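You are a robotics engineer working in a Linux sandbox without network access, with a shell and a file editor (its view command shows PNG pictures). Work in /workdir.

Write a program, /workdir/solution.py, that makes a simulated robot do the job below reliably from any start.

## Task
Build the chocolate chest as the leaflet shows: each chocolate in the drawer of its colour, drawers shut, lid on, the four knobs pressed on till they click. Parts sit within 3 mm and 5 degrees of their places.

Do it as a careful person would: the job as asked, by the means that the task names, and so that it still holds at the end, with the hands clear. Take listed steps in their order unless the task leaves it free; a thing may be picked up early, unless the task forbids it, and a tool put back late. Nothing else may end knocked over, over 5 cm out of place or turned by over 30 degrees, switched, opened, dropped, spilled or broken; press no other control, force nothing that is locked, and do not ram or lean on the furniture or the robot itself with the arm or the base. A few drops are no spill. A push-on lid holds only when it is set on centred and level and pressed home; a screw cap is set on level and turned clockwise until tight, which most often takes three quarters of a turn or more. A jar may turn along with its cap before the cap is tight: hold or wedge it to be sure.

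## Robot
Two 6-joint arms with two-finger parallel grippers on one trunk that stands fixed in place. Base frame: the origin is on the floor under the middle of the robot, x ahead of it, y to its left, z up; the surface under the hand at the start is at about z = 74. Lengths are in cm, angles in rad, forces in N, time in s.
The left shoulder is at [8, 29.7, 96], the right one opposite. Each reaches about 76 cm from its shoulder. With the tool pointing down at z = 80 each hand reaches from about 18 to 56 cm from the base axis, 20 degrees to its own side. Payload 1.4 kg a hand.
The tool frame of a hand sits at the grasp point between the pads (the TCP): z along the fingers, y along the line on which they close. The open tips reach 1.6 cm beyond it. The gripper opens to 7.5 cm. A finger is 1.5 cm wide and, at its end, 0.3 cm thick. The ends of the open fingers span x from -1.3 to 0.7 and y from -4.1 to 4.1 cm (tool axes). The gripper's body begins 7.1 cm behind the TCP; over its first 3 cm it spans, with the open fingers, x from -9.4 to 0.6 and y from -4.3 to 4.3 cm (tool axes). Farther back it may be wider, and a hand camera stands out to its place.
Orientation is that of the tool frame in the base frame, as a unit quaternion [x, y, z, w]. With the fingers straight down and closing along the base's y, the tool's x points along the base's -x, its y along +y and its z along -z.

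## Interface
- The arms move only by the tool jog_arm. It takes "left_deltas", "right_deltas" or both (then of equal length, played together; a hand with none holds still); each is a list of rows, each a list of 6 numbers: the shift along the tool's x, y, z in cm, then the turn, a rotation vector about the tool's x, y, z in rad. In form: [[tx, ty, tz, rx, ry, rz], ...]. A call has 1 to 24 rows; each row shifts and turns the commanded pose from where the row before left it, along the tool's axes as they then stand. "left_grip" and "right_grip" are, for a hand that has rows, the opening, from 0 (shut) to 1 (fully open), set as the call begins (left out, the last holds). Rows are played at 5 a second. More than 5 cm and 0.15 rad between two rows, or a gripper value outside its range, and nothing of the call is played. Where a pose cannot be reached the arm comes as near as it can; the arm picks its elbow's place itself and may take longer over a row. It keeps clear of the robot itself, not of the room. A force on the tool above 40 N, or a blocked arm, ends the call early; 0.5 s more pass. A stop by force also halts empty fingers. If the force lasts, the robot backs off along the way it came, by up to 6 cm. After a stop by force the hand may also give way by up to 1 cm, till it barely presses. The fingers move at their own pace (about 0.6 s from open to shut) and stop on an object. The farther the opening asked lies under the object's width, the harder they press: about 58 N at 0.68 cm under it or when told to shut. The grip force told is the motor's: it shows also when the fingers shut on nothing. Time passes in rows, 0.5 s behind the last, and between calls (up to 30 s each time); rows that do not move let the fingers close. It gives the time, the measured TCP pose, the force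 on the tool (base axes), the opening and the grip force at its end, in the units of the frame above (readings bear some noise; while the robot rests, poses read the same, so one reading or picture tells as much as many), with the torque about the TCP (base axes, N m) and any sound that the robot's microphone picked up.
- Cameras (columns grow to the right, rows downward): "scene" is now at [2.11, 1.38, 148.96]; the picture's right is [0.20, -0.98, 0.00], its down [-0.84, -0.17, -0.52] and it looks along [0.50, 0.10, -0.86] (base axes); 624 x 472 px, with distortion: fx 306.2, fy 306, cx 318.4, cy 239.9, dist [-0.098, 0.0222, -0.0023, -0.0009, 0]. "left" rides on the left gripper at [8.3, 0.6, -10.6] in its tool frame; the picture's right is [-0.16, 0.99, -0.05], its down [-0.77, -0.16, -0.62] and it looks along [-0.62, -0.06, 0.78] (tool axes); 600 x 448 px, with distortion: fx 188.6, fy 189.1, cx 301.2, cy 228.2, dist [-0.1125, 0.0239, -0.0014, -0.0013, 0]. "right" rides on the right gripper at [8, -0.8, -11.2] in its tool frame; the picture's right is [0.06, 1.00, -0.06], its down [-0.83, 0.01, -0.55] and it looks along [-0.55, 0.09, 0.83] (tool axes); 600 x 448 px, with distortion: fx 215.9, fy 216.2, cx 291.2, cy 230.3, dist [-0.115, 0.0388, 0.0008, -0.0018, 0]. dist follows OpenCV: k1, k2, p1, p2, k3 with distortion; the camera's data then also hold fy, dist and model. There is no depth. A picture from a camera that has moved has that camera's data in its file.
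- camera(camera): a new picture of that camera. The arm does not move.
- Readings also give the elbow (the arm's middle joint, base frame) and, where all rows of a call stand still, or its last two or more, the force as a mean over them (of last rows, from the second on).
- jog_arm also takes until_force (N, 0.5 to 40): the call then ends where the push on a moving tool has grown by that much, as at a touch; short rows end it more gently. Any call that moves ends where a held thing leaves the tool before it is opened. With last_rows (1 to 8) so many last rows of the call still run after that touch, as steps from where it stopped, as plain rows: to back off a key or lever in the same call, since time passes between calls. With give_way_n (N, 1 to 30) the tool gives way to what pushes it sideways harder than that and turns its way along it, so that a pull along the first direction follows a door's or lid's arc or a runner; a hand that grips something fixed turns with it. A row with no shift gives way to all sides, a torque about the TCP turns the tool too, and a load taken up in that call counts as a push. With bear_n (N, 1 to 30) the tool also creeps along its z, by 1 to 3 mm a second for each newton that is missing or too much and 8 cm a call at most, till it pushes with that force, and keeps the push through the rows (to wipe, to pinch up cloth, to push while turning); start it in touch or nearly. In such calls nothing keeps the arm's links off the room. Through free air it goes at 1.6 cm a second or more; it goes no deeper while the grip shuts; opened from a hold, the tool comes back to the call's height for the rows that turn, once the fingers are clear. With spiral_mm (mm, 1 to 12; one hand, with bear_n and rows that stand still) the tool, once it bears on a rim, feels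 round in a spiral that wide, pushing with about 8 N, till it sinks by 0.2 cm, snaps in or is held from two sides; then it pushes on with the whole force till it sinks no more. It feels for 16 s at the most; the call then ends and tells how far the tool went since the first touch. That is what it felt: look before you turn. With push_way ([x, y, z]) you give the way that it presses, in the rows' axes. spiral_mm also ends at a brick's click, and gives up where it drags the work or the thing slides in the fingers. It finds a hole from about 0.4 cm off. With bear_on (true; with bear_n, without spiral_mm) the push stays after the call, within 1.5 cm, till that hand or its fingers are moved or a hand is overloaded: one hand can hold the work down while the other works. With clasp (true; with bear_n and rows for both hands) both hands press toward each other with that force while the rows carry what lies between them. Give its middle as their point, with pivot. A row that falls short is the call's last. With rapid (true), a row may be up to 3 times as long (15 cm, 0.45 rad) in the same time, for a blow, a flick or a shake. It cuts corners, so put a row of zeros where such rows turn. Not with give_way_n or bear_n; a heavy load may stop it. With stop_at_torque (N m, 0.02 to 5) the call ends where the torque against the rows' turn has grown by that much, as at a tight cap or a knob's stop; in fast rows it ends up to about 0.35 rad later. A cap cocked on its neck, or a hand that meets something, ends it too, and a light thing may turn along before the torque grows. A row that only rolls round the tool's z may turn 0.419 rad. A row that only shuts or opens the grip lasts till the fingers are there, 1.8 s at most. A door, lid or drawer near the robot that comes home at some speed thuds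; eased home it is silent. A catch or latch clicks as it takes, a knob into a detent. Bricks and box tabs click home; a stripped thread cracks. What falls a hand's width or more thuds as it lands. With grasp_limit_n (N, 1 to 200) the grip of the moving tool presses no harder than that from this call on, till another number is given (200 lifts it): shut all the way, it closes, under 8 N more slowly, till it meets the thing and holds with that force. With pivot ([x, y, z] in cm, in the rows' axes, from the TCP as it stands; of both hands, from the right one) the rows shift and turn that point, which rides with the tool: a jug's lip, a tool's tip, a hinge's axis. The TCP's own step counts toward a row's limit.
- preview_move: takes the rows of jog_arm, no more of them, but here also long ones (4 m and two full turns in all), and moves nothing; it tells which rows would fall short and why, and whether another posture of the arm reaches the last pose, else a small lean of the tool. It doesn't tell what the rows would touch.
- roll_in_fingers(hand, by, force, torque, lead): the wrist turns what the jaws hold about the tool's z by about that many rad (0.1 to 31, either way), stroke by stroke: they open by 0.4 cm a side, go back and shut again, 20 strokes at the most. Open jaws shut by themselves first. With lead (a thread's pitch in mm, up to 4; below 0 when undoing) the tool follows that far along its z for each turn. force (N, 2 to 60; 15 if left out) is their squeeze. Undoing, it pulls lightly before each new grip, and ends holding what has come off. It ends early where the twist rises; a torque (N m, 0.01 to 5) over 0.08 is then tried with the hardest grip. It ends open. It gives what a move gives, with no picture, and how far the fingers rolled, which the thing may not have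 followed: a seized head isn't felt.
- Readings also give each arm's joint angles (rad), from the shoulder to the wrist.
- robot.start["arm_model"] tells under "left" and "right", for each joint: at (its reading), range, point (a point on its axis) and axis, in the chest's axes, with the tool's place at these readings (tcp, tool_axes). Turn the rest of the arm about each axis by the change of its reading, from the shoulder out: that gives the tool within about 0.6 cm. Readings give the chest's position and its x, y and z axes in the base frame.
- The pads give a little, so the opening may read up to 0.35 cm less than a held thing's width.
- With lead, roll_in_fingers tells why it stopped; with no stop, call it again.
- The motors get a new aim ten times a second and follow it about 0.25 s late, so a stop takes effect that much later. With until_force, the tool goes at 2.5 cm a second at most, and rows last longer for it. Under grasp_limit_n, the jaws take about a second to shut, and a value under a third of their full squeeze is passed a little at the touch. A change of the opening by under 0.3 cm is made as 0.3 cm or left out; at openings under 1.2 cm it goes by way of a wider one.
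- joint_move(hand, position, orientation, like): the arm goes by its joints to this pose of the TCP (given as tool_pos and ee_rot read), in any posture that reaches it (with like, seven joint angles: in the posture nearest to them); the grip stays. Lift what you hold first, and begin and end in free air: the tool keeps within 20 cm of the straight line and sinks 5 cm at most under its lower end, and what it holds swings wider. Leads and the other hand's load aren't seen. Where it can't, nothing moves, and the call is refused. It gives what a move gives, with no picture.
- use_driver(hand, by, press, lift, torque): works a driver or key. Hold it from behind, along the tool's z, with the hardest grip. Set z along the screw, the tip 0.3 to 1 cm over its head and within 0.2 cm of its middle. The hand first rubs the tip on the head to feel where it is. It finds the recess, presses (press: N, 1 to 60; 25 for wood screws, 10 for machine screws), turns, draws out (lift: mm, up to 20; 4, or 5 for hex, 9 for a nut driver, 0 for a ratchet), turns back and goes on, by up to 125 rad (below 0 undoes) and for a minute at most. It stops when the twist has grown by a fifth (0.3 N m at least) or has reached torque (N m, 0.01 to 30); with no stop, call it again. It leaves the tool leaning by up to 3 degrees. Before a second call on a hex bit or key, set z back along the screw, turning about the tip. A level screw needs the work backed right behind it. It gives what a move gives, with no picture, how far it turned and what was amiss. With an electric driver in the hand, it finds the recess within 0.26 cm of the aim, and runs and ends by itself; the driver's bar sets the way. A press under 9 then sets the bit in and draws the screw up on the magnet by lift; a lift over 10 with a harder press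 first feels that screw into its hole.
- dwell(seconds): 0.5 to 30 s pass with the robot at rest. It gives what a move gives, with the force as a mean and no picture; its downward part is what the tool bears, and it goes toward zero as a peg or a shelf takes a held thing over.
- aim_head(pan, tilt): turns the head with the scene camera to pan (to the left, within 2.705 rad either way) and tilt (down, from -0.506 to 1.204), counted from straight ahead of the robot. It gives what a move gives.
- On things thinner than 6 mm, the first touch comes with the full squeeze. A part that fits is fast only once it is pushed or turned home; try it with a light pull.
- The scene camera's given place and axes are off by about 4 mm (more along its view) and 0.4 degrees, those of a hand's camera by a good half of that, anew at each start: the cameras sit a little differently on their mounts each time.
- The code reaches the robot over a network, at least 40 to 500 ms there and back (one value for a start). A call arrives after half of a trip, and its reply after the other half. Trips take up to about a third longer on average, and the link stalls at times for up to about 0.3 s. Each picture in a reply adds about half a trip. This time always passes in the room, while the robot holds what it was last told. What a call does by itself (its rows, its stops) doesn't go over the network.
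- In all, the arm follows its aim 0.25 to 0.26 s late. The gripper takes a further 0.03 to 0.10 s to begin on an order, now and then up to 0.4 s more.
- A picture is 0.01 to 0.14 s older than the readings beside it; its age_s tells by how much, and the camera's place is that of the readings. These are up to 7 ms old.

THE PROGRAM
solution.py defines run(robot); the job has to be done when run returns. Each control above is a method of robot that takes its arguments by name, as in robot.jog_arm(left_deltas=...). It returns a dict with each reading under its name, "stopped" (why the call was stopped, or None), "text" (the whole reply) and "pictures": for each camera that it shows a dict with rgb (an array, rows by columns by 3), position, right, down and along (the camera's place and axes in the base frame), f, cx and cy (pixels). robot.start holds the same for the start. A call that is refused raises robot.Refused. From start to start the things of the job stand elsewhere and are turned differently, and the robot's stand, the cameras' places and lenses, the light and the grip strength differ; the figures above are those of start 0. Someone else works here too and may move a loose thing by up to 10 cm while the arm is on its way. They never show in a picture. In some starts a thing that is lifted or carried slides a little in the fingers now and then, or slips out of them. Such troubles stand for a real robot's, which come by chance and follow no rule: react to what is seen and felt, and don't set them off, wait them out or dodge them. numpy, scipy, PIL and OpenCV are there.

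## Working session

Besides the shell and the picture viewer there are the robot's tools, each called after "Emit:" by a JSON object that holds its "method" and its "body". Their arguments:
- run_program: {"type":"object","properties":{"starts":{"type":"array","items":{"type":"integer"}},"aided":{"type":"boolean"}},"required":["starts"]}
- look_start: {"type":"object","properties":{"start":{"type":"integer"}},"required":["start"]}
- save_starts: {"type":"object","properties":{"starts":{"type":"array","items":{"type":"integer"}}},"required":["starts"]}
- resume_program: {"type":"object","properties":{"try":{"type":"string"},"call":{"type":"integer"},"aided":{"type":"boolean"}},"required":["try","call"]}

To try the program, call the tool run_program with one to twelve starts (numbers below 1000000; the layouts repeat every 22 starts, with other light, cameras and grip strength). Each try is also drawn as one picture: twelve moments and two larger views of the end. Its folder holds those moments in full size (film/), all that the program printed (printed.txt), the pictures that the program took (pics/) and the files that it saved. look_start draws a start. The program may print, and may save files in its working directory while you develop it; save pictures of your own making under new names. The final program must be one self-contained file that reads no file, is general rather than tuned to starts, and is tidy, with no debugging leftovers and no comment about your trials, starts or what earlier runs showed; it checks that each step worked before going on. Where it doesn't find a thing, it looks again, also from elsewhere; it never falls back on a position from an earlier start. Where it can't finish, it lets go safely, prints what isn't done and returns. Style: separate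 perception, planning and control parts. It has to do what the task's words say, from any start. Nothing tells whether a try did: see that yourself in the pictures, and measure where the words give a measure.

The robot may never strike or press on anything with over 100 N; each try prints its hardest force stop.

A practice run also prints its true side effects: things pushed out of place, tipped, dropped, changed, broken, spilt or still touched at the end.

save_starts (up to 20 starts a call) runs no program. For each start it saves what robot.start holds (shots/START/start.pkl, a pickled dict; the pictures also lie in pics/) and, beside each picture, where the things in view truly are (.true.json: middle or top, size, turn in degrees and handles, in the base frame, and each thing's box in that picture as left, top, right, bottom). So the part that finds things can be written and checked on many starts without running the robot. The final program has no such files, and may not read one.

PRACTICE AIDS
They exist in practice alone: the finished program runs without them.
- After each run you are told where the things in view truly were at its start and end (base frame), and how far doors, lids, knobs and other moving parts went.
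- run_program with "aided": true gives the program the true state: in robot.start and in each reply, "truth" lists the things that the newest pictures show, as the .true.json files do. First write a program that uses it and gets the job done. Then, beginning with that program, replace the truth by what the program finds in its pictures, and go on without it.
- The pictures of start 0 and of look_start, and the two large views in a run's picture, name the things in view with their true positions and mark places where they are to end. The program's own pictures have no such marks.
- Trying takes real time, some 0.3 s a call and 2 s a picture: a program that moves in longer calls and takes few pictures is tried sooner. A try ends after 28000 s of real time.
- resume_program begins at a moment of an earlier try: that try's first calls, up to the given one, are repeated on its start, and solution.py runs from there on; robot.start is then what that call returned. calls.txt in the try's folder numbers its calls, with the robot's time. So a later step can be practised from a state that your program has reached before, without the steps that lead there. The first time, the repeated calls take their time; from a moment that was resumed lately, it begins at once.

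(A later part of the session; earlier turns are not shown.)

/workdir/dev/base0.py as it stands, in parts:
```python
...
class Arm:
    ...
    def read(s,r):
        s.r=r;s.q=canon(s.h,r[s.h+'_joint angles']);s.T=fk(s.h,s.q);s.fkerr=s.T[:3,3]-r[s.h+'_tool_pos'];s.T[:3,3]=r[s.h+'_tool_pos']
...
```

View /workdir/tmp/a.png

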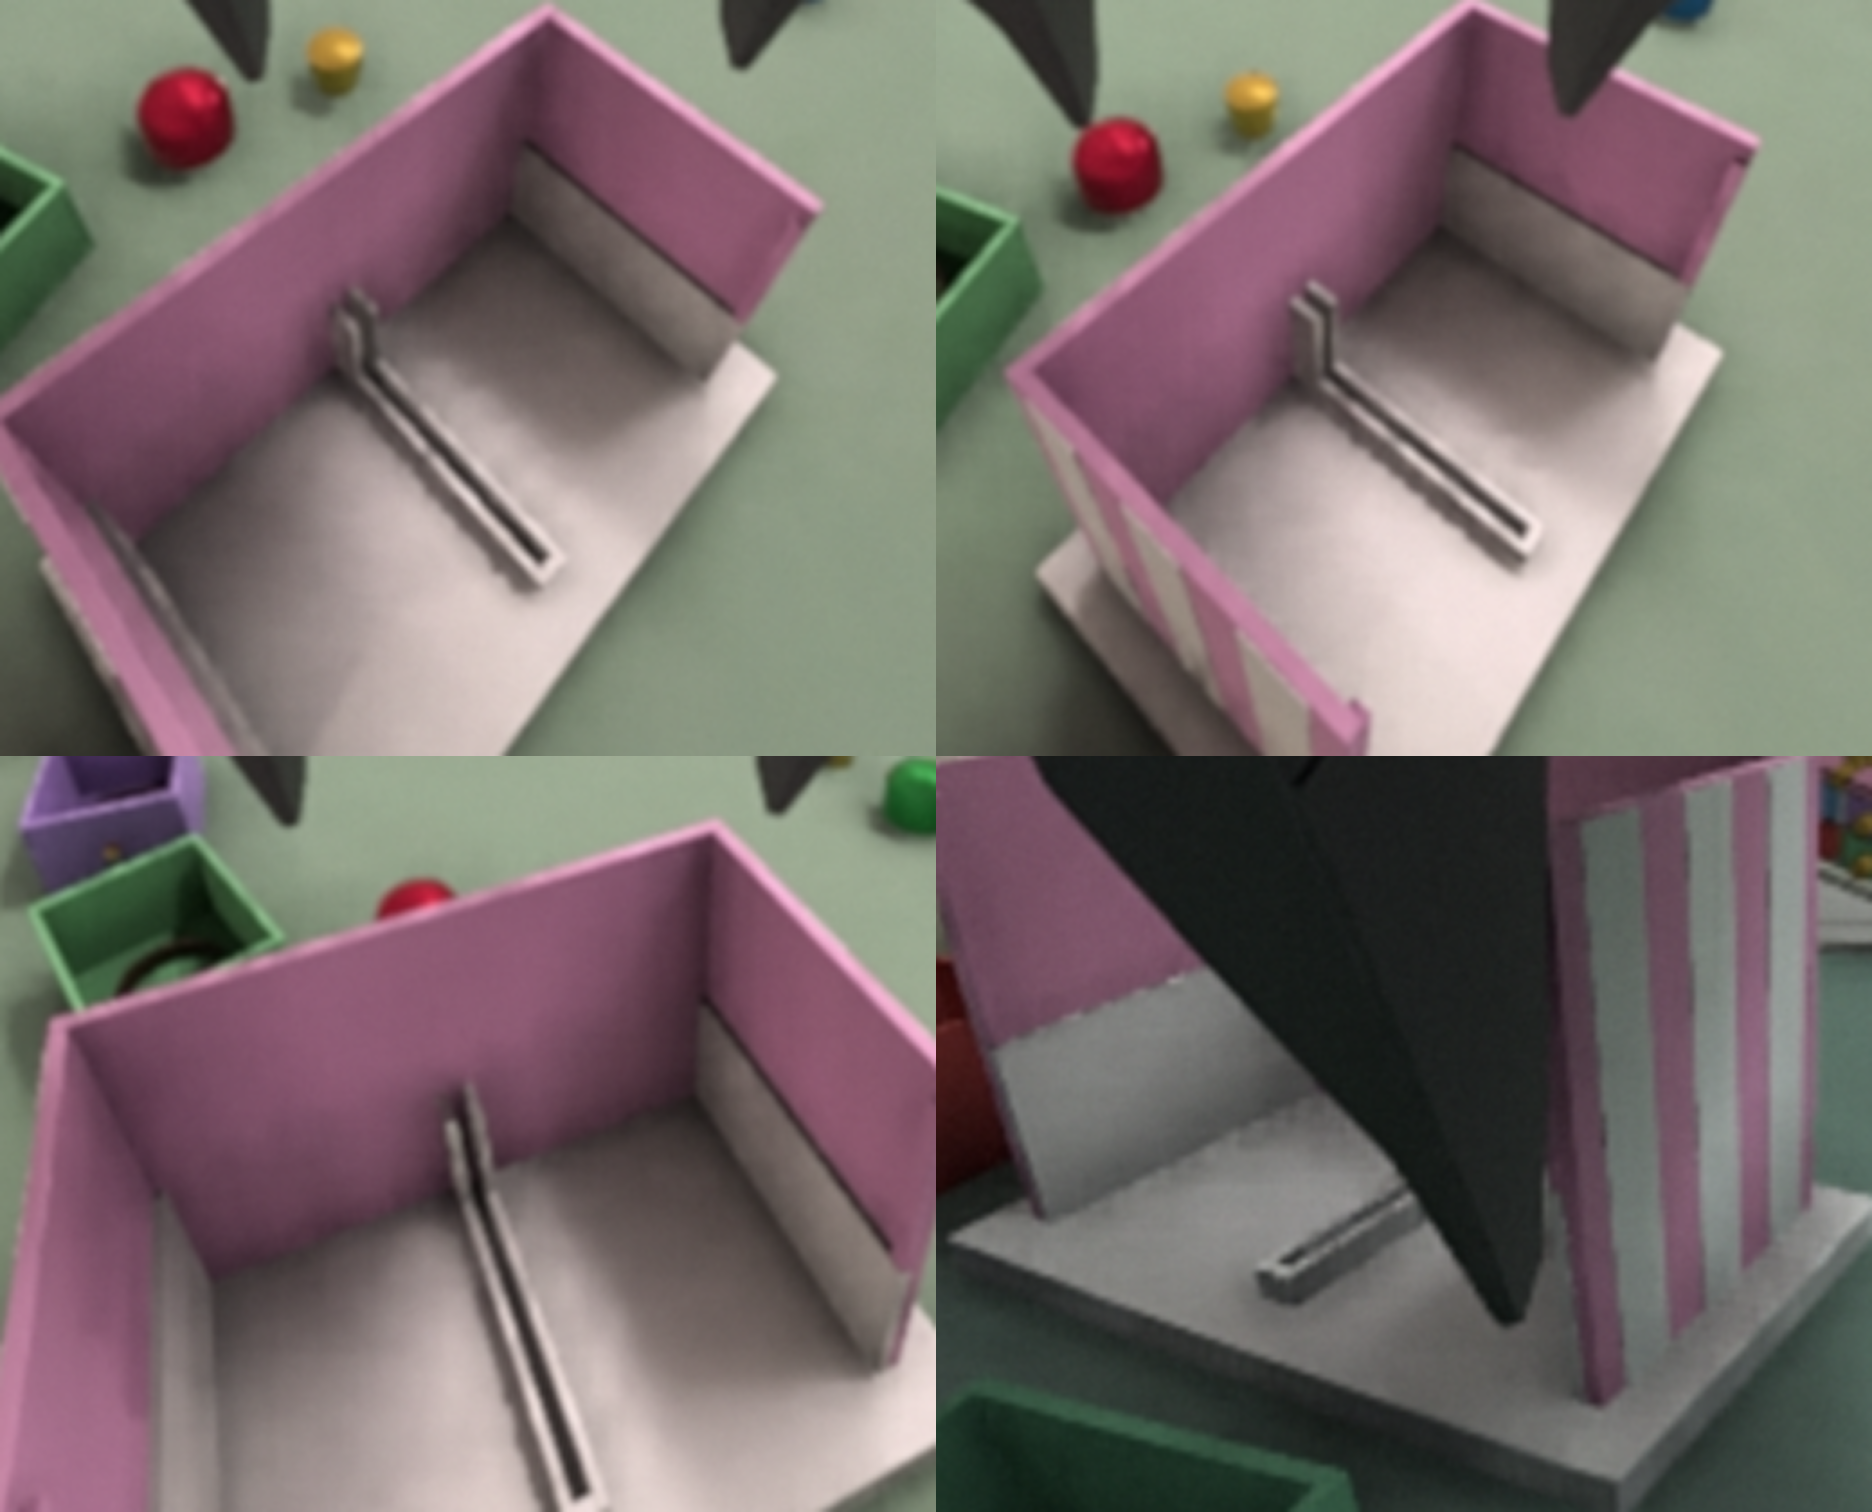

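```bash
mkdir -p /workdir/src; cd /workdir/src; cat > a_geometry.py <<'E'
"""Build the chocolate chest with two soft arms.

The file has five parts: geometry, models, perception, planning and control, followed by
the job itself. Lengths are in cm, angles in rad, poses are 4 x 4 matrices.
"""
import itertools
import math
from types import SimpleNamespace

import cv2
import numpy as np
from scipy.spatial import ConvexHull

cv2.setNumThreads(1)

# =============================================================================
# Geometry and arm kinematics
# =============================================================================

X, Y, Z = np.eye(3)
rad = math.radians
norm = np.linalg.norm


def rot_x(a):
    c, s = math.cos(a), math.sin(a)
    return np.array([[1, 0, 0], [0, c, -s], [0, s, c]])


def rot_y(a):
    c, s = math.cos(a), math.sin(a)
    return np.array([[c, 0, s], [0, 1, 0], [-s, 0, c]])


def rot_z(a):
    c, s = math.cos(a), math.sin(a)
    return np.array([[c, -s, 0], [s, c, 0], [0, 0, 1]])


def skew(v):
    return np.array([[0, -v[2], v[1]], [v[2], 0, -v[0]], [-v[1], v[0], 0]])


def rot_exp(v):
    angle = norm(v)
    if angle < 1e-9:
        return np.eye(3) + skew(v)
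    k = skew(np.asarray(v) / angle)
    return np.eye(3) + math.sin(angle) * k + (1 - math.cos(angle)) * k @ k


def rot_log(R):
    v = np.array([R[2, 1] - R[1, 2], R[0, 2] - R[2, 0], R[1, 0] - R[0, 1]]) / 2
    sin, cos = norm(v), (np.trace(R) - 1) / 2
    if sin < 1e-6:
        return v if cos > 0 else cv2.Rodrigues(np.ascontiguousarray(R))[0].ravel()
    return v * math.atan2(sin, cos) / sin


def pose(p=(0, 0, 0), R=None):
    T = np.eye(4)
    T[:3, 3] = p
    if R is not None:
        T[:3, :3] = R
    return T


def inv(T):
    return pose(-T[:3, 3] @ T[:3, :3], T[:3, :3].T)


def apply(T, points):
    return np.asarray(points) @ T[:3, :3].T + T[:3, 3]


def shifted(T, offset):
    return pose(T[:3, 3] + offset, T[:3, :3])


def twist(d):
    """The pose that shifts by d[:3] and turns by the rotation vector d[3:]."""
    return pose(d[:3], rot_exp(d[3:]))


def untwist(T):
    return np.concatenate([T[:3, 3], rot_log(T[:3, :3])])


def adjoint(T):
    """Carries a small twist from the frame T into the frame that T is given in."""
    A = np.zeros((6, 6))
    A[:3, :3] = A[3:, 3:] = T[:3, :3]
    A[:3, 3:] = skew(T[:3, 3]) @ T[:3, :3]
    return A


def separation(A, B):
    """Distance and angle between two poses."""
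    d = untwist(inv(A) @ B)
    return norm(d[:3]), norm(d[3:])


def straight(A, B, step, turn=0.12):
    """Poses on the straight way from A (left out) to B."""
    d = untwist(inv(A) @ B)
    count = int(max(norm(d[:3]) / step, norm(d[3:]) / turn)) + 1
    return [A @ twist(d * (i + 1) / count) for i in range(count)]


def yaw_of(T):
    return math.atan2(T[1, 0], T[0, 0])


def tilt_of(T):
    return math.acos(min(1.0, max(-1.0, T[2, 2])))


def wrap(angle, period=2 * math.pi):
    return (angle + period / 2) % period - period / 2


def unit(v):
    return v / np.maximum(norm(v, axis=-1, keepdims=True), 1e-12)


HANDS = ("left", "right")
ARM_BASE = {"left": np.array([6.0, 30.0, 96.0]), "right": np.array([6.0, -30.0, 96.0])}
TOOL_DOWN = np.diag([-1.0, 1.0, -1.0])
WRIST_IN_TOOL = np.array([-4.4, 0.0, -16.63])
SHOULDER_OFFSET, UPPER_ARM, FOREARM, WRIST_DROP = 2.0, 26.4, np.array([24.5, 0.0, 6.0]), 7.4
JOINT_LOW = np.array([-2.5, -1.536, -1.536, -3.106, -1.536, -2.059])
JOINT_HIGH = np.array([2.5, 2.059, 1.483, -0.035, 1.536, 2.059])


def other(hand):
    return HANDS[1 - HANDS.index(hand)]


def joints_from_reading(hand, angles):
    """The six joint angles, counted alike for both arms."""
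    sign = -1 if hand == "left" else 1
    quarter = math.pi / 2
    return np.array([sign * angles[0], angles[1], angles[3] - quarter, angles[4] - quarter,
                     sign * (quarter - angles[5]), -sign * angles[6]])


def chain(hand, q):
    """The tool pose, and a point and the axis of each joint."""
    R0 = rot_z(q[0])
    shoulder = ARM_BASE[hand] + R0[:, 0] * SHOULDER_OFFSET
    elbow = shoulder + R0 @ rot_y(q[1])[:, 2] * UPPER_ARM
    knuckle = elbow + R0 @ rot_y(q[1] + q[2]) @ FOREARM
    R3 = R0 @ rot_y(q[1] + q[2] + q[3])
    wrist = knuckle - R3[:, 2] * WRIST_DROP
    R = R3 @ rot_x(q[4]) @ rot_z(q[5]) @ TOOL_DOWN
    points = np.array([ARM_BASE[hand], shoulder, elbow, knuckle, wrist, wrist])
    axes = np.array([Z, R0[:, 1], R0[:, 1], R0[:, 1], R3[:, 0], -R[:, 2]])
    return pose(wrist - R @ WRIST_IN_TOOL, R), points, axes


def forward(hand, q):
    return chain(hand, q)[0]


def jacobian(hand, q):
    """Shift and turn of the TCP (base axes) for a turn of each joint."""
    T, points, axes = chain(hand, q)
    return np.vstack([np.cross(axes, T[:3, 3] - points).T, axes.T])


def inverse(hand, T, margin=0.0):
    """Joint angles for a tool pose, or None if they are not `margin` inside their ranges."""
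    w = T[:3, 3] + T[:3, :3] @ WRIST_IN_TOOL - ARM_BASE[hand]
    q0 = math.atan2(w[1], w[0])
    M = rot_z(-q0) @ T[:3, :3] @ TOOL_DOWN
    pitch = math.atan2(M[0, 2], M[2, 2])
    x = math.hypot(w[0], w[1]) - SHOULDER_OFFSET + WRIST_DROP * math.sin(pitch)
    z = w[2] + WRIST_DROP * math.cos(pitch)
    fore = math.hypot(FOREARM[0], FOREARM[2])
    cos = (x * x + z * z - UPPER_ARM ** 2 - fore ** 2) / (2 * UPPER_ARM * fore)
    if abs(cos) > 1:
        return None
    bend = math.acos(cos)
    q1 = math.atan2(x, z) - math.atan2(fore * math.sin(bend), UPPER_ARM + fore * cos)
    q2 = bend - math.pi / 2 + math.atan2(FOREARM[2], FOREARM[0])
    q = np.array([q0, q1, q2, pitch - q1 - q2, math.asin(min(1.0, max(-1.0, -M[1, 2]))),
                  math.atan2(M[1, 0], M[1, 1])])
    return q if joint_room(q) > margin else None


def joint_room(q):
    return min((q - JOINT_LOW).min(), (JOINT_HIGH - q).min())


def tool_axes(heading, pitch=0.0, roll=0.0):
    """Fingers down, camera looking toward `heading`; `pitch` swings the fingers ahead."""
    return rot_z(heading) @ rot_x(roll) @ rot_y(-pitch) @ TOOL_DOWN
E
cat > b_solids.py <<'E'


# =============================================================================
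# Models: every thing is a set of coloured convex solids
# =============================================================================

COLOURS = ("table", "white", "pink", "gold", "red", "green", "blue", "purple", "wood", "black",
           "brown", "unknown")
COLOUR = {name: i for i, name in enumerate(COLOURS)}
FLAVOURS = ("red", "green", "blue", "purple")
MAX_PLANES = 14


def solid(colour, corners, planes, edges=(), is_round=False, traced=True):
    padding = np.tile([0.0, 0.0, 0.0, -1e3], (MAX_PLANES - len(planes), 1))
    return SimpleNamespace(colour=COLOUR[colour], corners=corners, edges=edges, is_round=is_round,
                           planes=np.vstack([planes, padding]), traced=traced)


def box(colour, xs, ys, zs, traced=True):
    spans = np.sort(np.array([xs, ys, zs], float), axis=1)
    corners = np.array(list(itertools.product(*spans)))
    planes = np.vstack([np.c_[-np.eye(3), spans[:, 0]], np.c_[np.eye(3), -spans[:, 1]]])
    edges = [(i, i | bit) for bit in (4, 2, 1) for i in range(8) if not i & bit]
    return solid(colour, corners, planes, edges, traced=traced)


def turned(colour, profile, frame=np.eye(4), traced=True):
    """A convex body of revolution about the frame's z; `profile` lists (radius, height)."""
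    angles = np.arange(32) * math.pi / 16
    circle = np.c_[np.cos(angles), np.sin(angles), 0 * angles]
    corners = np.vstack([circle * r + Z * h for r, h in profile])
    normals = np.vstack([circle[::4], unit(circle[2::8] + Z), Z, -Z]) @ frame[:3, :3].T
    corners = apply(frame, corners)
    planes = np.c_[normals, -(corners @ normals.T).max(axis=0)]
    return solid(colour, corners, planes, is_round=True, traced=traced)


def hull(colour, corners, traced=False):
    corners = np.array(corners, float)
    shell = ConvexHull(corners)
    faces = np.unique(shell.equations.round(5), axis=0)
    on_face = abs(corners @ faces[:, :3].T + faces[:, 3]) < 1e-3
    edges = [(i, j) for i, j in itertools.combinations(range(len(corners)), 2)
             if (on_face[i] & on_face[j]).sum() > 1]
    return solid(colour, corners, faces, edges, traced=traced)


class Shape:
    """Solids packed into arrays, with points strewn along their edges."""

    def __init__(self, solids, step=0.35):
        self.solids = solids
        self.planes = np.array([s.planes for s in solids])
        self.colours = np.array([s.colour for s in solids])
        self.traced = np.array([s.traced for s in solids])
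        self.is_round = np.array([s.is_round for s in solids])
        self.boxes = np.array([list(itertools.product(*zip(s.corners.min(0), s.corners.max(0))))
                               for s in solids])
        self.low, self.high = self.boxes.min(axis=(0, 1)), self.boxes.max(axis=(0, 1))
        self.middle, self.radius = (self.low + self.high) / 2, norm(self.high - self.low) / 2
        rows = []
        for index, s in enumerate(solids):
            for i, j in s.edges:
                span = s.corners[j] - s.corners[i]
                count = int(norm(span) / step)
                rows += [[*(s.corners[i] + span * (k + 0.5) / count), *unit(span), index]
                         for k in range(count)]
        rows = np.array(rows).reshape(-1, 7)
        self.points, self.tangents, self.owner = rows[:, :3], rows[:, 3:6], rows[:, 6].astype(int)
        self.skin = np.vstack([self.points] + [s.corners[::1 + s.is_round] for s in solids])


def moved_planes(planes, T, scale=1.0):
    normals = planes[..., :3] @ T[:3, :3].T
    return np.concatenate([normals, (planes[..., 3] * scale - normals @ T[:3, 3])[..., None]], -1)
E
cat > ../dev/pmodels.py <<'E'
P0=dict(bx=7.5,by=4.63,bh=0.6,wx=6.5,wt=0.3,wf=-3.5,wb=3.65,wh=9.05,lt=0.25,lh=4.2,pt=0.25,pd=0.3,ph=8.5,gi=0.18,go=0.38,gh=1.0,gf=-3.5,gfi=-3.3,vh=3.0,vd=0.6,
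 dx=2.665,dy=3.3,dh=3.3,dt=0.2,df=0.3,db=0.2,dfl=0.2,pr=0.25,pl=0.7,pz=1.65,rr=1.7,rh=0.8,ry=0.0,
 sx=6.07,sy=3.21,sh=3.8,st=0.2,sf=0.2,sc=0.35,sch=3.8,
 lx=6.85,ly=4.0,lz=1.0,lr=0.6,
 vt=0.135,vl=3.25,vz=3.47,
 cr=1.38,cr0=1.38,ch=2.27,c1=1.2,c2r=1.2,c3r=0.7,
 kr=0.86,kn=0.68,kh=1.84,k1=0.7,k2=1.55,
 tx=1.5,ty=4.3,tz=0.6,tro=0.55,tri=0.2,trl=3.7,trh=1.5,
 s1=-3.2,sw=1.1,sp=2.3,r1=-5.5,rw=1.1,rp=2.3,sth=0.02)
def shapes(p):
    p=SimpleNamespace(**p);S={}
    xi=p.wx-p.wt;yi=p.wb-p.wt
    c=[box('white',(-p.bx,p.bx),(-p.by,p.by),(0,p.bh)),box('pink',(-p.wx,p.wx),(yi,p.wb),(p.bh,p.wh)),box('white',(-p.go,p.go),(p.gf,p.gfi),(p.bh,p.gh))]
    for s in (-1,1):
        c+=[box('pink',(s*xi,s*p.wx),(p.wf,yi),(p.bh,p.wh)),box('white',(s*xi,s*(xi-p.lt)),(p.wf,yi),(p.bh,p.lh)),
            box('pink',(s*xi,s*(xi-p.pt)),(p.wf,p.wf+p.pd),(p.lh,p.ph)),
            box('white',(s*p.gi,s*p.go),(p.gfi,yi),(p.bh,p.gh)),box('white',(s*p.gi,s*p.go),(yi-p.vd,yi),(p.gh,p.vh))]
        c+=[box('white',(s*p.wx,s*(p.wx+p.sth)),(p.s1+k*p.sp,p.s1+k*p.sp+p.sw),(p.bh,p.wh-0.01)) for k in range(3)]
    c+=[box('white',(p.r1+k*p.rp,p.r1+k*p.rp+p.rw),(p.wb,p.wb+p.sth),(p.bh,p.wh-0.01)) for k in range(5)]
    S['carcass']=c
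    for f in FLAVOURS:
        S[f+' drawer']=[box(f,(-p.dx,p.dx),(-p.dy,-p.dy+p.df),(0,p.dh)),box(f,(-p.dx,p.dx),(p.dy,p.dy-p.db),(0,p.dh)),box(f,(-p.dx+p.dt,p.dx-p.dt),(-p.dy+p.df,p.dy-p.db),(0,p.dfl),False)]+[
            box(f,(s*p.dx,s*(p.dx-p.dt)),(-p.dy+p.df,p.dy-p.db),(0,p.dh)) for s in (-1,1)]+[turned('gold',[(p.pr,0),(p.pr,p.pl/2),(p.pr,p.pl)],pose([0,-p.dy,p.pz],rot_x(math.pi/2))),
            turned('brown',[(p.rr,p.dfl),(p.rr,p.rh)],pose([0,p.ry,0]))]
        S[f+' chocolate']=[turned(f,[(p.cr0,0),(p.cr,p.c1/2),(p.cr,p.c1),(p.c2r,p.c1+(p.ch-p.c1)*.5),(p.c3r,p.c1+(p.ch-p.c1)*.87),(0.1,p.ch)])]
    S['shelf']=[box('white',(-p.sx,p.sx),(-p.sy,p.sy),(0,p.sf)),box('white',(-p.sc,p.sc),(-p.sy,p.sy),(p.sf,p.sch))]+[box('white',(s*p.sx,s*(p.sx-p.st)),(-p.sy,p.sy),(p.sf,p.sh)) for s in (-1,1)]
    S['lid']=[box('pink',(-p.lx,p.lx),(-p.ly,p.ly),(0,p.lz)),box('gold',(-p.lx-.01,p.lx+.01),(-p.lr,p.lr),(0,p.lz+.01)),box('gold',(-p.lr,p.lr),(-p.ly-.01,p.ly+.01),(0,p.lz+.01)),turned('unknown',[(1.9,p.lz),(1.9,2.3),(1,3.2)],traced=False)]
    S['divider']=[box('gold',(-p.vt,p.vt),(-p.vl,p.vl),(0,p.vz))]
    S['stand']=[box('wood',(-p.tx,p.tx),(-p.ty,p.ty),(0,p.tz))]+[box('wood',(s*p.tri,s*p.tro),(-p.trl,p.trl),(p.tz,p.trh)) for s in (-1,1)]
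    S['knob']=[turned('gold',[(p.kn,0),(p.kn+.003,p.k1/2),(p.kn,p.k1)]),turned('gold',[(p.kr,p.k1),(p.kr+.003,(p.k1+p.k2)/2),(p.kr,p.k2),(p.kr*.55,p.k2+.7*(p.kh-p.k2)),(.05,p.kh)])]
    return S
E
cat > d_picture.py <<'E'


# =============================================================================
# Perception 1: pictures, colours and edges
# =============================================================================

BORDER = 30
NEAR = 1.0


class Lens:
    """A camera's pictures as an ideal pinhole would take them."""

    def __init__(self, shot):
        height, width = shot["rgb"].shape[:2]
        self.f = shot["f"]
        self.centre = np.array([shot["cx"], shot["cy"]]) + BORDER
        self.size = (width + 2 * BORDER, height + 2 * BORDER)
        real = np.array([[self.f, 0, shot["cx"]], [0, shot.get("fy", self.f), shot["cy"]], [0, 0, 1]])
        ideal = np.array([[self.f, 0, self.centre[0]], [0, self.f, self.centre[1]], [0, 0, 1]])
        self.maps = cv2.initUndistortRectifyMap(real, np.array(shot.get("dist", [0.0] * 5)), None,
                                                ideal, self.size, cv2.CV_32FC1)
        self.valid = ((self.maps[0] > 3) & (self.maps[0] < width - 4)
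                      & (self.maps[1] > 3) & (self.maps[1] < height - 4))
        self.gain = np.ones(3, np.float32)

    def develop(self, rgb):
        flat = cv2.remap(np.asarray(rgb, np.float32), *self.maps, cv2.INTER_LINEAR,
                         borderMode=cv2.BORDER_REPLICATE)
        return flat * self.gain

    def project(self, points):
        return points[..., :2] / np.maximum(points[..., 2:], 1e-3) * self.f + self.centre

    def rays(self, pixels):
        flat = (np.asarray(pixels, float) - self.centre) / self.f
        return np.concatenate([flat, np.ones_like(flat[..., :1])], axis=-1)

    def sees(self, points):
        return (points[..., 2] > NEAR) & lookup(self.valid, self.project(points))


def lookup(image, pixels):
    column = np.clip(pixels[..., 0] + 0.5, 0, image.shape[1] - 1).astype(int)
    row = np.clip(pixels[..., 1] + 0.5, 0, image.shape[0] - 1).astype(int)
    return image[row, column]


def sample(image, pixels):
    return cv2.remap(image, pixels.astype(np.float32), None, cv2.INTER_LINEAR,
                     borderMode=cv2.BORDER_REPLICATE)


def ramp(x, zero, one):
    return np.clip((x - zero) / (one - zero), 0, 1)


# Hue and its half-width in degrees, then where the saturation fades in and out.
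PALETTE = {
    "table": (130, 45, 0.07, 0.14, 0.34, 0.46),
    "white": (0, 400, -1.0, 0.0, 0.10, 0.20),
    "pink": (325, 22, 0.10, 0.20, 0.50, 0.62),
    "gold": (45, 16, 0.35, 0.52, 2.0, 3.0),
    "red": (355, 16, 0.45, 0.60, 2.0, 3.0),
    "green": (135, 30, 0.30, 0.43, 2.0, 3.0),
    "blue": (210, 20, 0.25, 0.40, 2.0, 3.0),
    "purple": (272, 22, 0.22, 0.36, 2.0, 3.0),
    "wood": (33, 18, 0.12, 0.22, 0.48, 0.60),
    "black": (0, 400, -1.0, 0.0, 0.22, 0.36),
    "brown": (10, 400, -1.0, 0.0, 2.0, 3.0),
    "unknown": (0, 400, -1.0, 0.0, 2.0, 3.0),
}
PALETTE_ROWS = np.array([PALETTE[name] for name in COLOURS], np.float32)


def to_hsv(rgb):
    return cv2.cvtColor(np.asarray(rgb, np.float32), cv2.COLOR_RGB2HSV)


def likeness(hsv, colour):
    """How well pixels fit a colour (an index, or an array of them), from 0 to 1."""
    hue, width, s0, s1, s2, s3 = np.moveaxis(PALETTE_ROWS[colour], -1, 0)
    h, s, v = np.moveaxis(hsv, -1, 0)
    off = 180 - abs(abs(h - hue) - 180)
    fit = ramp(off, width + 12, width) * ramp(s, s0, s1) * ramp(s, s3, s2)
    dark = (colour == COLOUR["black"]) | (colour == COLOUR["brown"])
    floor = np.where(colour == COLOUR["white"], np.float32(45), np.float32(8))
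    return fit * np.where(dark, ramp(v, 110, 75), ramp(v, floor, floor * 1.6))


class Stage:
    """Bodies as one camera has them before it. `placed` lists (shape, pose, scale)."""

    def __init__(self, lens, placed, up):
        self.lens, self.placed, self.up = lens, placed, up
        self.planes = np.vstack([moved_planes(s.planes, T, k) for s, T, k in placed]).astype("f4")
        self.colours = np.concatenate([s.colours for s, _, _ in placed] + [[COLOUR["table"]]])
        counts = [len(s.solids) for s, _, _ in placed]
        self.first = np.cumsum([0] + counts)
        self.body = np.append(np.repeat(np.arange(len(placed)), counts), -1)
        corners = np.vstack([apply(T, s.boxes * k) for s, T, k in placed])
        pixels = lens.project(corners)
        self.low, self.high = pixels.min(axis=1) - 1, pixels.max(axis=1) + 1
        self.low[corners[..., 2].max(axis=1) < NEAR] = 1e9

    def cast(self, pixels, skip=None):
        """Depth, solid (-1 for none) and surface normal of what each pixel shows."""
        u, v = pixels[:, :1], pixels[:, 1:]
        ray, piece = np.nonzero((u > self.low[:, 0]) & (u < self.high[:, 0])
                                & (v > self.low[:, 1]) & (v < self.high[:, 1]))
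        planes = self.planes[piece]
        slope = np.einsum("npk,nk->np", planes[..., :3], self.lens.rays(pixels).astype("f4")[ray])
        slope[abs(slope) < 1e-7] = 1e-7
        reach = -planes[..., 3] / slope
        entries = np.where(slope < 0, reach, -1e9)
        face = entries.argmax(axis=1)
        entry = entries[np.arange(len(face)), face]
        hit = (entry < np.where(slope > 0, reach, 1e9).min(axis=1)) & (entry > 0)
        if skip is not None:
            hit &= piece != skip[ray]
        order = np.nonzero(hit)[0][np.argsort(-entry[hit])]
        depth, shown = np.full(len(pixels), 1e3), np.full(len(pixels), -1)
        normal = np.tile(self.up, (len(pixels), 1))
        depth[ray[order]], shown[ray[order]] = entry[order], piece[order]
        normal[ray[order]] = planes[order, face[order], :3]
        return depth, shown, normal

    def edge_points(self, index, spacing):
        """Points on a body's edges and round outlines, with their normals in the picture."""
        shape, T, scale = self.placed[index]
        keep = shape.traced[shape.owner]
        points = apply(T, shape.points[keep] * scale)
        run = (self.lens.project(points + 0.35 * shape.tangents[keep] @ T[:3, :3].T)
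               - self.lens.project(points))
        owner = shape.owner[keep]
        for k in np.nonzero(shape.is_round & shape.traced)[0]:
            corners = apply(T, shape.solids[k].corners * scale)
            if corners[:, 2].min() < NEAR:
                continue
            rim = corners[cv2.convexHull(self.lens.project(corners).astype("f4"),
                                         returnPoints=False)[:, 0]]
            ahead = np.roll(rim, -1, axis=0)
            for share in (0.25, 0.75):
                points = np.vstack([points, rim + share * (ahead - rim)])
                run = np.vstack([run, (self.lens.project(ahead) - self.lens.project(rim)) / 2])
                owner = np.append(owner, np.full(len(rim), k))
        seen = self.lens.sees(points)
        travelled = np.cumsum(np.minimum(norm(run, axis=1), spacing) * seen) / spacing
        keep = np.diff(np.floor(travelled + 0.5), prepend=0) > 0
        run = unit(run[keep])
        return points[keep], np.c_[run[:, 1], -run[:, 0]], owner[keep]

    def outline(self, index, spacing=3.0):
        """The visible edge points of a body, with what is to be seen on either side."""
        shape = self.placed[index][0]
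        points, normals, owner = self.edge_points(index, spacing)
        pixels, own = self.lens.project(points), owner + self.first[index]
        is_round = shape.is_round[owner]
        steps = np.array([-3.5, -1.7, -0.25, 0.25, 1.7, 3.5])
        probes = pixels + steps[:, None, None] * normals
        depth, shown, facing = (a.reshape(6, len(points), *a.shape[1:]) for a in self.cast(
            probes.reshape(-1, 2), np.tile(np.where(is_round, own, -1), 6)))
        visible = self.cast(pixels, np.where(is_round, own, -1))[0] > points[:, 2] - 0.04
        shown[:3, is_round] = own[is_round]
        colours = self.colours[shown]
        same = colours[2] == colours[3]
        brighter = (facing[3] - facing[2]) @ self.up
        foreign = (colours == COLOUR["black"]) & (self.body[shown] != index)
        hidden = (foreign | (colours == COLOUR["unknown"])).any(axis=0)
        keep = (visible & ~hidden & (shown[2:4] == own).any(axis=0)
                & (~same | (abs(brighter) > 0.5) & ~is_round))
        keep &= same | (colours[1] != colours[4]) | (abs(brighter) > 0.5)
        return SimpleNamespace(points=points[keep], pixels=pixels[keep], normals=normals[keep],
                               before=colours[1][keep], after=colours[4][keep], owner=owner[keep],
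                               polarity=(np.sign(brighter) * same)[keep])


def match_edges(image, outline, reach):
    """For each outline point: how far along its normal the edge lies, and how sure that is."""
    count = len(outline.pixels)
    steps = np.arange(-2 * reach - 4, 2 * reach + 5) / 2
    line = outline.pixels[:, None] + steps[:, None] * outline.normals[:, None]
    along = (outline.normals[:, ::-1] * [1.2, -1.2])[:, None]
    profile = (sample(image, line - along) + sample(image, line) + sample(image, line + along)) / 3
    change = profile[:, 4:-2] - profile[:, 2:-4]
    strength = norm(change, axis=2)
    left, middle, right = strength[:, :-2], strength[:, 1:-1], strength[:, 2:]
    hsv = to_hsv(profile)
    before = likeness(hsv, outline.before[:, None])
    after = likeness(hsv, outline.after[:, None])
    fades = np.where(outline.before[:, None] == COLOUR["table"], 0, before[:, :-8] - before[:, 8:])
    grows = np.where(outline.after[:, None] == COLOUR["table"], 0, after[:, 8:] - after[:, :-8])
    fit = np.where((outline.before == outline.after)[:, None],
                   np.maximum(before[:, :-8], after[:, 8:]), np.maximum(fades, grows))
    agrees = change[:, 1:-1].sum(axis=2) * outline.polarity[:, None] >= 0
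    contrast = middle / (hsv[:, 4:-4, 2] + 30)
    quality = (ramp(fit, 0.05, 0.6) * ramp(contrast, 0.02, 0.10) * agrees
               * (middle >= left) * (middle > right))
    offsets = steps[4:-4]
    best = (quality * np.sqrt(middle) * np.exp(-(offsets / reach) ** 2)).argmax(axis=1)
    pick = np.arange(count), best
    bend = np.minimum(left[pick] - 2 * middle[pick] + right[pick], -1e-6)
    return offsets[best] + np.clip((left[pick] - right[pick]) / bend, -1, 1) / 4, quality[pick]


def pixel_jacobian(lens, points, origin):
    """How pixels move with a twist in the camera's frame, and with growth about `origin`."""
    x, y, z = points.T
    zero = np.zeros_like(z)
    shift = lens.f * np.stack([np.c_[1 / z, zero, -x / z ** 2], np.c_[zero, 1 / z, -y / z ** 2]], 1)
    turn = np.cross(points[:, None], shift)
    return np.concatenate([shift, turn, shift @ (points - origin)[:, :, None]], axis=2)
E
cat > ../dev/lib.py <<'E'
import os
os.environ['OPENBLAS_NUM_THREADS']='1'
import pickle,glob,json,time,sys
for f in ('src/a_geometry.py','src/b_solids.py','src/d_picture.py','dev/pmodels.py'): exec(compile(open('/workdir/'+f).read(),f,'exec'))
np.set_printoptions(precision=3,suppress=True,linewidth=180)
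def campose(p):
    R=np.c_[p['right'],p['down'],p['along']];u,_,v=np.linalg.svd(R);return pose(p['position'],u@v)
def parse_truth(tr,s=None):
    out=[]
    for t in tr:
        n=t['name'];w=n.split()
        k={'chest carcass':'carcass','gold divider':'divider','white shelf insert':'shelf','gold bow lid':'lid','gold drawer knob':'knob'}.get(n)
        if 'paper drawer' in n:k=w[0]+' drawer'
        if 'foil chocolate' in n:k=w[0]+' chocolate'
        if not k:continue
        T=pose([*t['centre'][:2],t['foot_top_z'][0]],rot_z(rad(t['yaw'])))
        if 'drawer' in k:T=T@pose([0,0.35,0])
        out.append((k,T,t))
    return out
def truth_scale(tr):
    ref={'carcass':[15,9.25,9.06],'shelf':[12.15,6.43,3.8],'lid':[13.75,8.0,3.18]}
    a=b=0
    for k,T,t in parse_truth(tr):
        if k in ref:a+=np.dot(ref[k],t['size']);b+=np.dot(ref[k],ref[k])
    return a/b
def wb(lens,rgb):
    im=cv2.blur(rgb,(5,5))[::4,::4].reshape(-1,3).astype('f4')+1
    c=np.log(im[:,[0,2]]/im[:,1:2]);ok=(c.sum(1)<-0.22)&(c[:,0]<-0.08)&(c[:,0]>-0.6)&(im[:,1]>50)
    return np.median(c[ok],axis=0),ok.mean()
E
cd /workdir; cat > dev/t1.py <<'E'
exec(open('/workdir/dev/lib.py').read())
rows=[]
for s in sorted(map(int,os.listdir('shots'))):
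    d=pickle.load(open(f'shots/{s}/start.pkl','rb'));o=[]
    for c,p in d['pictures'].items():
        t,fr=wb(None,p['rgb'])
        im=cv2.blur(p['rgb'].astype('f4'),(7,7))
        im=(im[350:440,250:350] if c!='scene' else im[330:420,250:400]).reshape(-1,3);im=im[im.max(1)<90]
        k=np.median(np.log(im[:,[0,2]]/im[:,1:2]),axis=0)
        o+=[*t,*(t-k)];rows.append([*t,*(t-k)])
    if s<10:print(s,np.array(o).round(2))
print(np.mean(rows,0),np.std(rows,0),np.min(rows,0),np.max(rows,0))
E
python3 dev/t1.py
```

```text
0 [-0.14 -0.3  -0.19 -0.17 -0.15 -0.2  -0.2  -0.14 -0.11 -0.21 -0.21 -0.2 ]
1 [-0.25 -0.11 -0.2  -0.14 -0.22 -0.1  -0.19 -0.13 -0.16 -0.12 -0.2  -0.11]
2 [-0.13 -0.12 -0.19 -0.15 -0.1  -0.13 -0.24 -0.11 -0.13 -0.25 -0.21 -0.11]
3 [-0.18 -0.29 -0.22 -0.21 -0.21 -0.22 -0.19 -0.17 -0.27 -0.23 -0.2  -0.2 ]
4 [-0.18 -0.21 -0.18 -0.19 -0.15 -0.24 -0.16 -0.19 -0.23 -0.28 -0.19 -0.18]
5 [-0.32 -0.13 -0.25 -0.19 -0.16 -0.14 -0.25 -0.13 -0.21 -0.11 -0.23 -0.15]
6 [-0.23 -0.14 -0.24 -0.13 -0.19 -0.14 -0.25 -0.08 -0.32 -0.09 -0.26 -0.14]
7 [-0.15 -0.29 -0.22 -0.19 -0.13 -0.2  -0.2  -0.15 -0.22 -0.23 -0.22 -0.19]
8 [-0.18 -0.2  -0.18 -0.14 -0.14 -0.19 -0.15 -0.12 -0.11 -0.18 -0.17 -0.12]
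9 [-0.22 -0.11 -0.17 -0.07 -0.3  -0.27 -0.39 -0.27 -0.15 -0.09 -0.22 -0.06]
[-0.19  -0.173 -0.207 -0.147] [0.058 0.065 0.046 0.05 ] [-0.338 -0.386 -0.426 -0.291] [-0.093  0.    -0.001  0.005]
```

```bash
cd /workdir; cat > dev/fitlib.py <<'E'
exec(open('/workdir/dev/lib.py').read())
def finger_shape(g):
    so=[]
    for s in (-1,1):
        so.append(hull('black',[(x,s*(g/2+y),z) for (x0,x1,y1,z) in ((-1.3,0.8,0.5,1.8),(-6.5,1.3,2.8,-6.3)) for x in (x0,x1) for y in (-0.2,y1)]))
    so.append(box('black',(-9.4,1.2),(-6.5,6.5),(-6,-14),False))
    return Shape(so)
def load_run(d):
    L=pickle.load(open(d+'/log.pkl','rb'));pics=[];lens={}
    s=truth_scale([r for t,r in L if t=='scene'][0]['truth'])
    known={}
    for t,r in L:
        if t in('pic','scene','other'):
            c,p=list(r['pictures'].items())[0]
            if c not in lens:
                lens[c]=Lens(p);w,_=wb(None,L[0][1]['pictures'][c]['rgb']);lens[c].gain=np.exp([-0.2-w[0],0,-0.15-w[1]]).astype('f4')
            pics.append(SimpleNamespace(run=d,tag=t,cam=c,lens=lens[c],rgb=p['rgb'],C0=campose(p),C=campose(p),things=[(k,T) for k,T,_ in parse_truth(r['truth'])],s=s,q=r.get('q'),T=r.get('T'),cmd=r.get('cmd'),gap=r.get('gap'),other=r.get('other')))
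    return pics
FS=finger_shape(7.5)
def stage(p,S,corr=None):
    Ci=inv(p.C)
    pl=[(S[k],Ci@T@(corr.get(key(p,k,T),np.eye(4)) if corr else np.eye(4)),p.s) for k,T in p.things]
    if p.cam!='scene':pl.append((FS,inv(p.C0)@p.T,1))
    return Stage(p.lens,pl,Ci[:3,2])
def key(p,k,T):return (p.run,k,round(T[0,3]),round(T[1,3]))
def coarse(p,S,im,sig):
    st=stage(p,S);hsv=to_hsv(cv2.resize(im,None,fx=.25,fy=.25,interpolation=cv2.INTER_AREA))
    maps=np.array([likeness(hsv,c) for c in range(len(COLOURS))]);maps[0]=0;maps[9:]=0;maps[1]*=0.3
    O=[st.outline(i,7) for i in range(len(p.things))]
    cat=lambda a:np.concatenate([getattr(o,a) for o in O])
    P,U,N,B,A=map(cat,('points','pixels','normals','before','after'))
    if len(P)<20:return
    J=pixel_jacobian(p.lens,P,0)[...,:6];rng=np.random.default_rng(0);mu=np.zeros(6);C=np.diag(np.array(sig)**2)
    for it,b in enumerate((3,3,2,2,1,1,0.6,0.6)):
        M=np.array([cv2.GaussianBlur(m,(0,0),b) for m in maps])
        D=rng.multivariate_normal(mu,C,400);V=U+np.einsum('nik,mk->mni',J,D)
        def lk(c,V):
            V=(V/4).astype(int);return M[c,np.clip(V[...,1],0,M.shape[1]-1),np.clip(V[...,0],0,M.shape[2]-1)]
        sc=(lk(B,V-3*N)+lk(A,V+3*N)-0.6*(lk(B,V+3*N)+lk(A,V-3*N))).sum(1)
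        E=D[np.argsort(-sc)[:30]];mu=E[:15].mean(0);C=np.cov(E.T)+0.05*C
    p.C=p.C@inv(twist(mu))
def measure(p,S,im,reach,corr=None):
    st=stage(p,S,corr);out=[]
    for i in range(len(p.things)):
        o=st.outline(i)
        if len(o.points)<5:continue
        o.r,o.w=match_edges(im,o,reach);o.i=i;o.T=st.placed[i][1]
        o.J=np.einsum('ni,nik->nk',o.normals,pixel_jacobian(p.lens,o.points,o.T[:3,3]));out.append(o)
    return out
def refine(p,S,im,reaches,corr=None):
    p.n=0
    for reach in reaches:
        O=measure(p,S,im,reach,corr)
        if not O:return
        J,r,w=(np.concatenate([getattr(o,a) for o in O]) for a in 'Jrw');J=J[:,:6];d=np.zeros(6)
        for c in (reach/2,reach/3,reach/4,reach/4):
            W=w/(1+((r-J@d)/c)**2)**2;d=np.linalg.solve(J.T*W@J+np.diag([2,2,2,500,500,500]),J.T*W@r)
        p.C=p.C@inv(twist(d))
    p.n=int(((abs(r-J@d)<1)*(w>0.3)).sum());p.frac=p.n/len(r);p.H=J.T*W@J
def draw(p,S,im,corr=None,zoom=3,focus=None,size=200):
    O=measure(p,S,im,3,corr)
    v=cv2.resize(np.clip(im[...,::-1],0,255).astype('u1'),None,fx=zoom,fy=zoom,interpolation=cv2.INTER_CUBIC)
    c=p.lens.centre
    for o in O:
        if focus and focus in p.things[o.i][0]:c=o.pixels.mean(0)
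        for u,r,w in zip(o.pixels,o.r,o.w):
            cv2.circle(v,tuple(np.round((u+.5)*zoom-.5).astype(int)),1,(0,0,255) if w<0.3 else (0,255,255) if abs(r)>0.7 else (255,0,0),-1)
    if focus:
        x0,y0=(np.clip(c-size/2,0,np.array(p.lens.size)-size)*zoom).astype(int);v=v[y0:y0+int(size*zoom),x0:x0+int(size*zoom)]
    return v[::-1,::-1] if p.cam!='scene' else v
def grid(ims,cols,f):
    H=max(i.shape[0] for i in ims);W=max(i.shape[1] for i in ims);M=np.zeros((-(-len(ims)//cols)*H,cols*W,3),'u1')
    for k,i in enumerate(ims): M[k//cols*H:k//cols*H+i.shape[0],k%cols*W:k%cols*W+i.shape[1]]=i
    cv2.imwrite(f,M)
E
cat > dev/t2.py <<'E'
exec(open('/workdir/dev/fitlib.py').read())
S={k:Shape(v) for k,v in shapes(P0).items()}
pics=load_run('runs/008_start143');ims=[]
for p in pics[2:14]:
    t=time.time();im=p.lens.develop(p.rgb)
    if p.cam!='scene':coarse(p,S,im,[.8]*3+[.05]*3)
    t1=time.time();refine(p,S,im,(6,4,3))
    print(p.cam,p.n,round(p.frac,2),untwist(inv(p.C0)@p.C)*([1]*3+[57.3]*3),t1-t,time.time()-t1)
    ims.append(draw(p,S,im,focus='carcass',size=220))
grid(ims[1::2],3,'tmp/a.png')
E
python3 dev/t2.py
```

```text
scene 531 0.73 [-0.319  0.811 -0.451  0.677  0.257 -0.007] 0.01249551773071289 0.08502626419067383
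left 239 0.29 [-1.24  -0.654 -0.449 -3.707  2.874  1.209] 0.1271655559539795 0.18192315101623535
left 259 0.73 [ 0.243  0.624 -0.313  1.611 -0.644 -1.88 ] 0.08190107345581055 0.21961474418640137
left 608 0.57 [-0.62   0.156 -0.284  3.636  2.112 -1.728] 0.11878108978271484 0.14126181602478027
left 219 0.84 [-0.588 -0.618 -0.084 -1.454  1.444  0.619] 0.042359352111816406 0.02779841423034668
left 527 0.52 [-0.342 -0.208  0.338 -1.386  3.229  0.92 ] 0.1258246898651123 0.15487933158874512
left 208 0.7 [-0.8   -0.038  0.259  2.824  2.227  0.741] 0.04053902626037598 0.03728938102722168
left 516 0.51 [-0.345 -0.284  0.574 -1.817  2.697  0.961] 0.13952398300170898 0.17109036445617676
left 475 0.58 [-0.727 -0.122  0.086 -0.021  2.789  0.392] 0.11080408096313477 0.11153316497802734
left 419 0.48 [-0.688 -0.178 -0.468  2.298  2.111 -3.299] 0.12000799179077148 0.14807939529418945
left 389 0.45 [-0.146 -0.487  0.171 -1.715  1.169 -0.772] 0.10054230690002441 0.1228022575378418
left 299 0.53 [-0.492  0.387 -0.359  3.898  0.007 -3.771] 0.07314777374267578 0.08013319969177246
```

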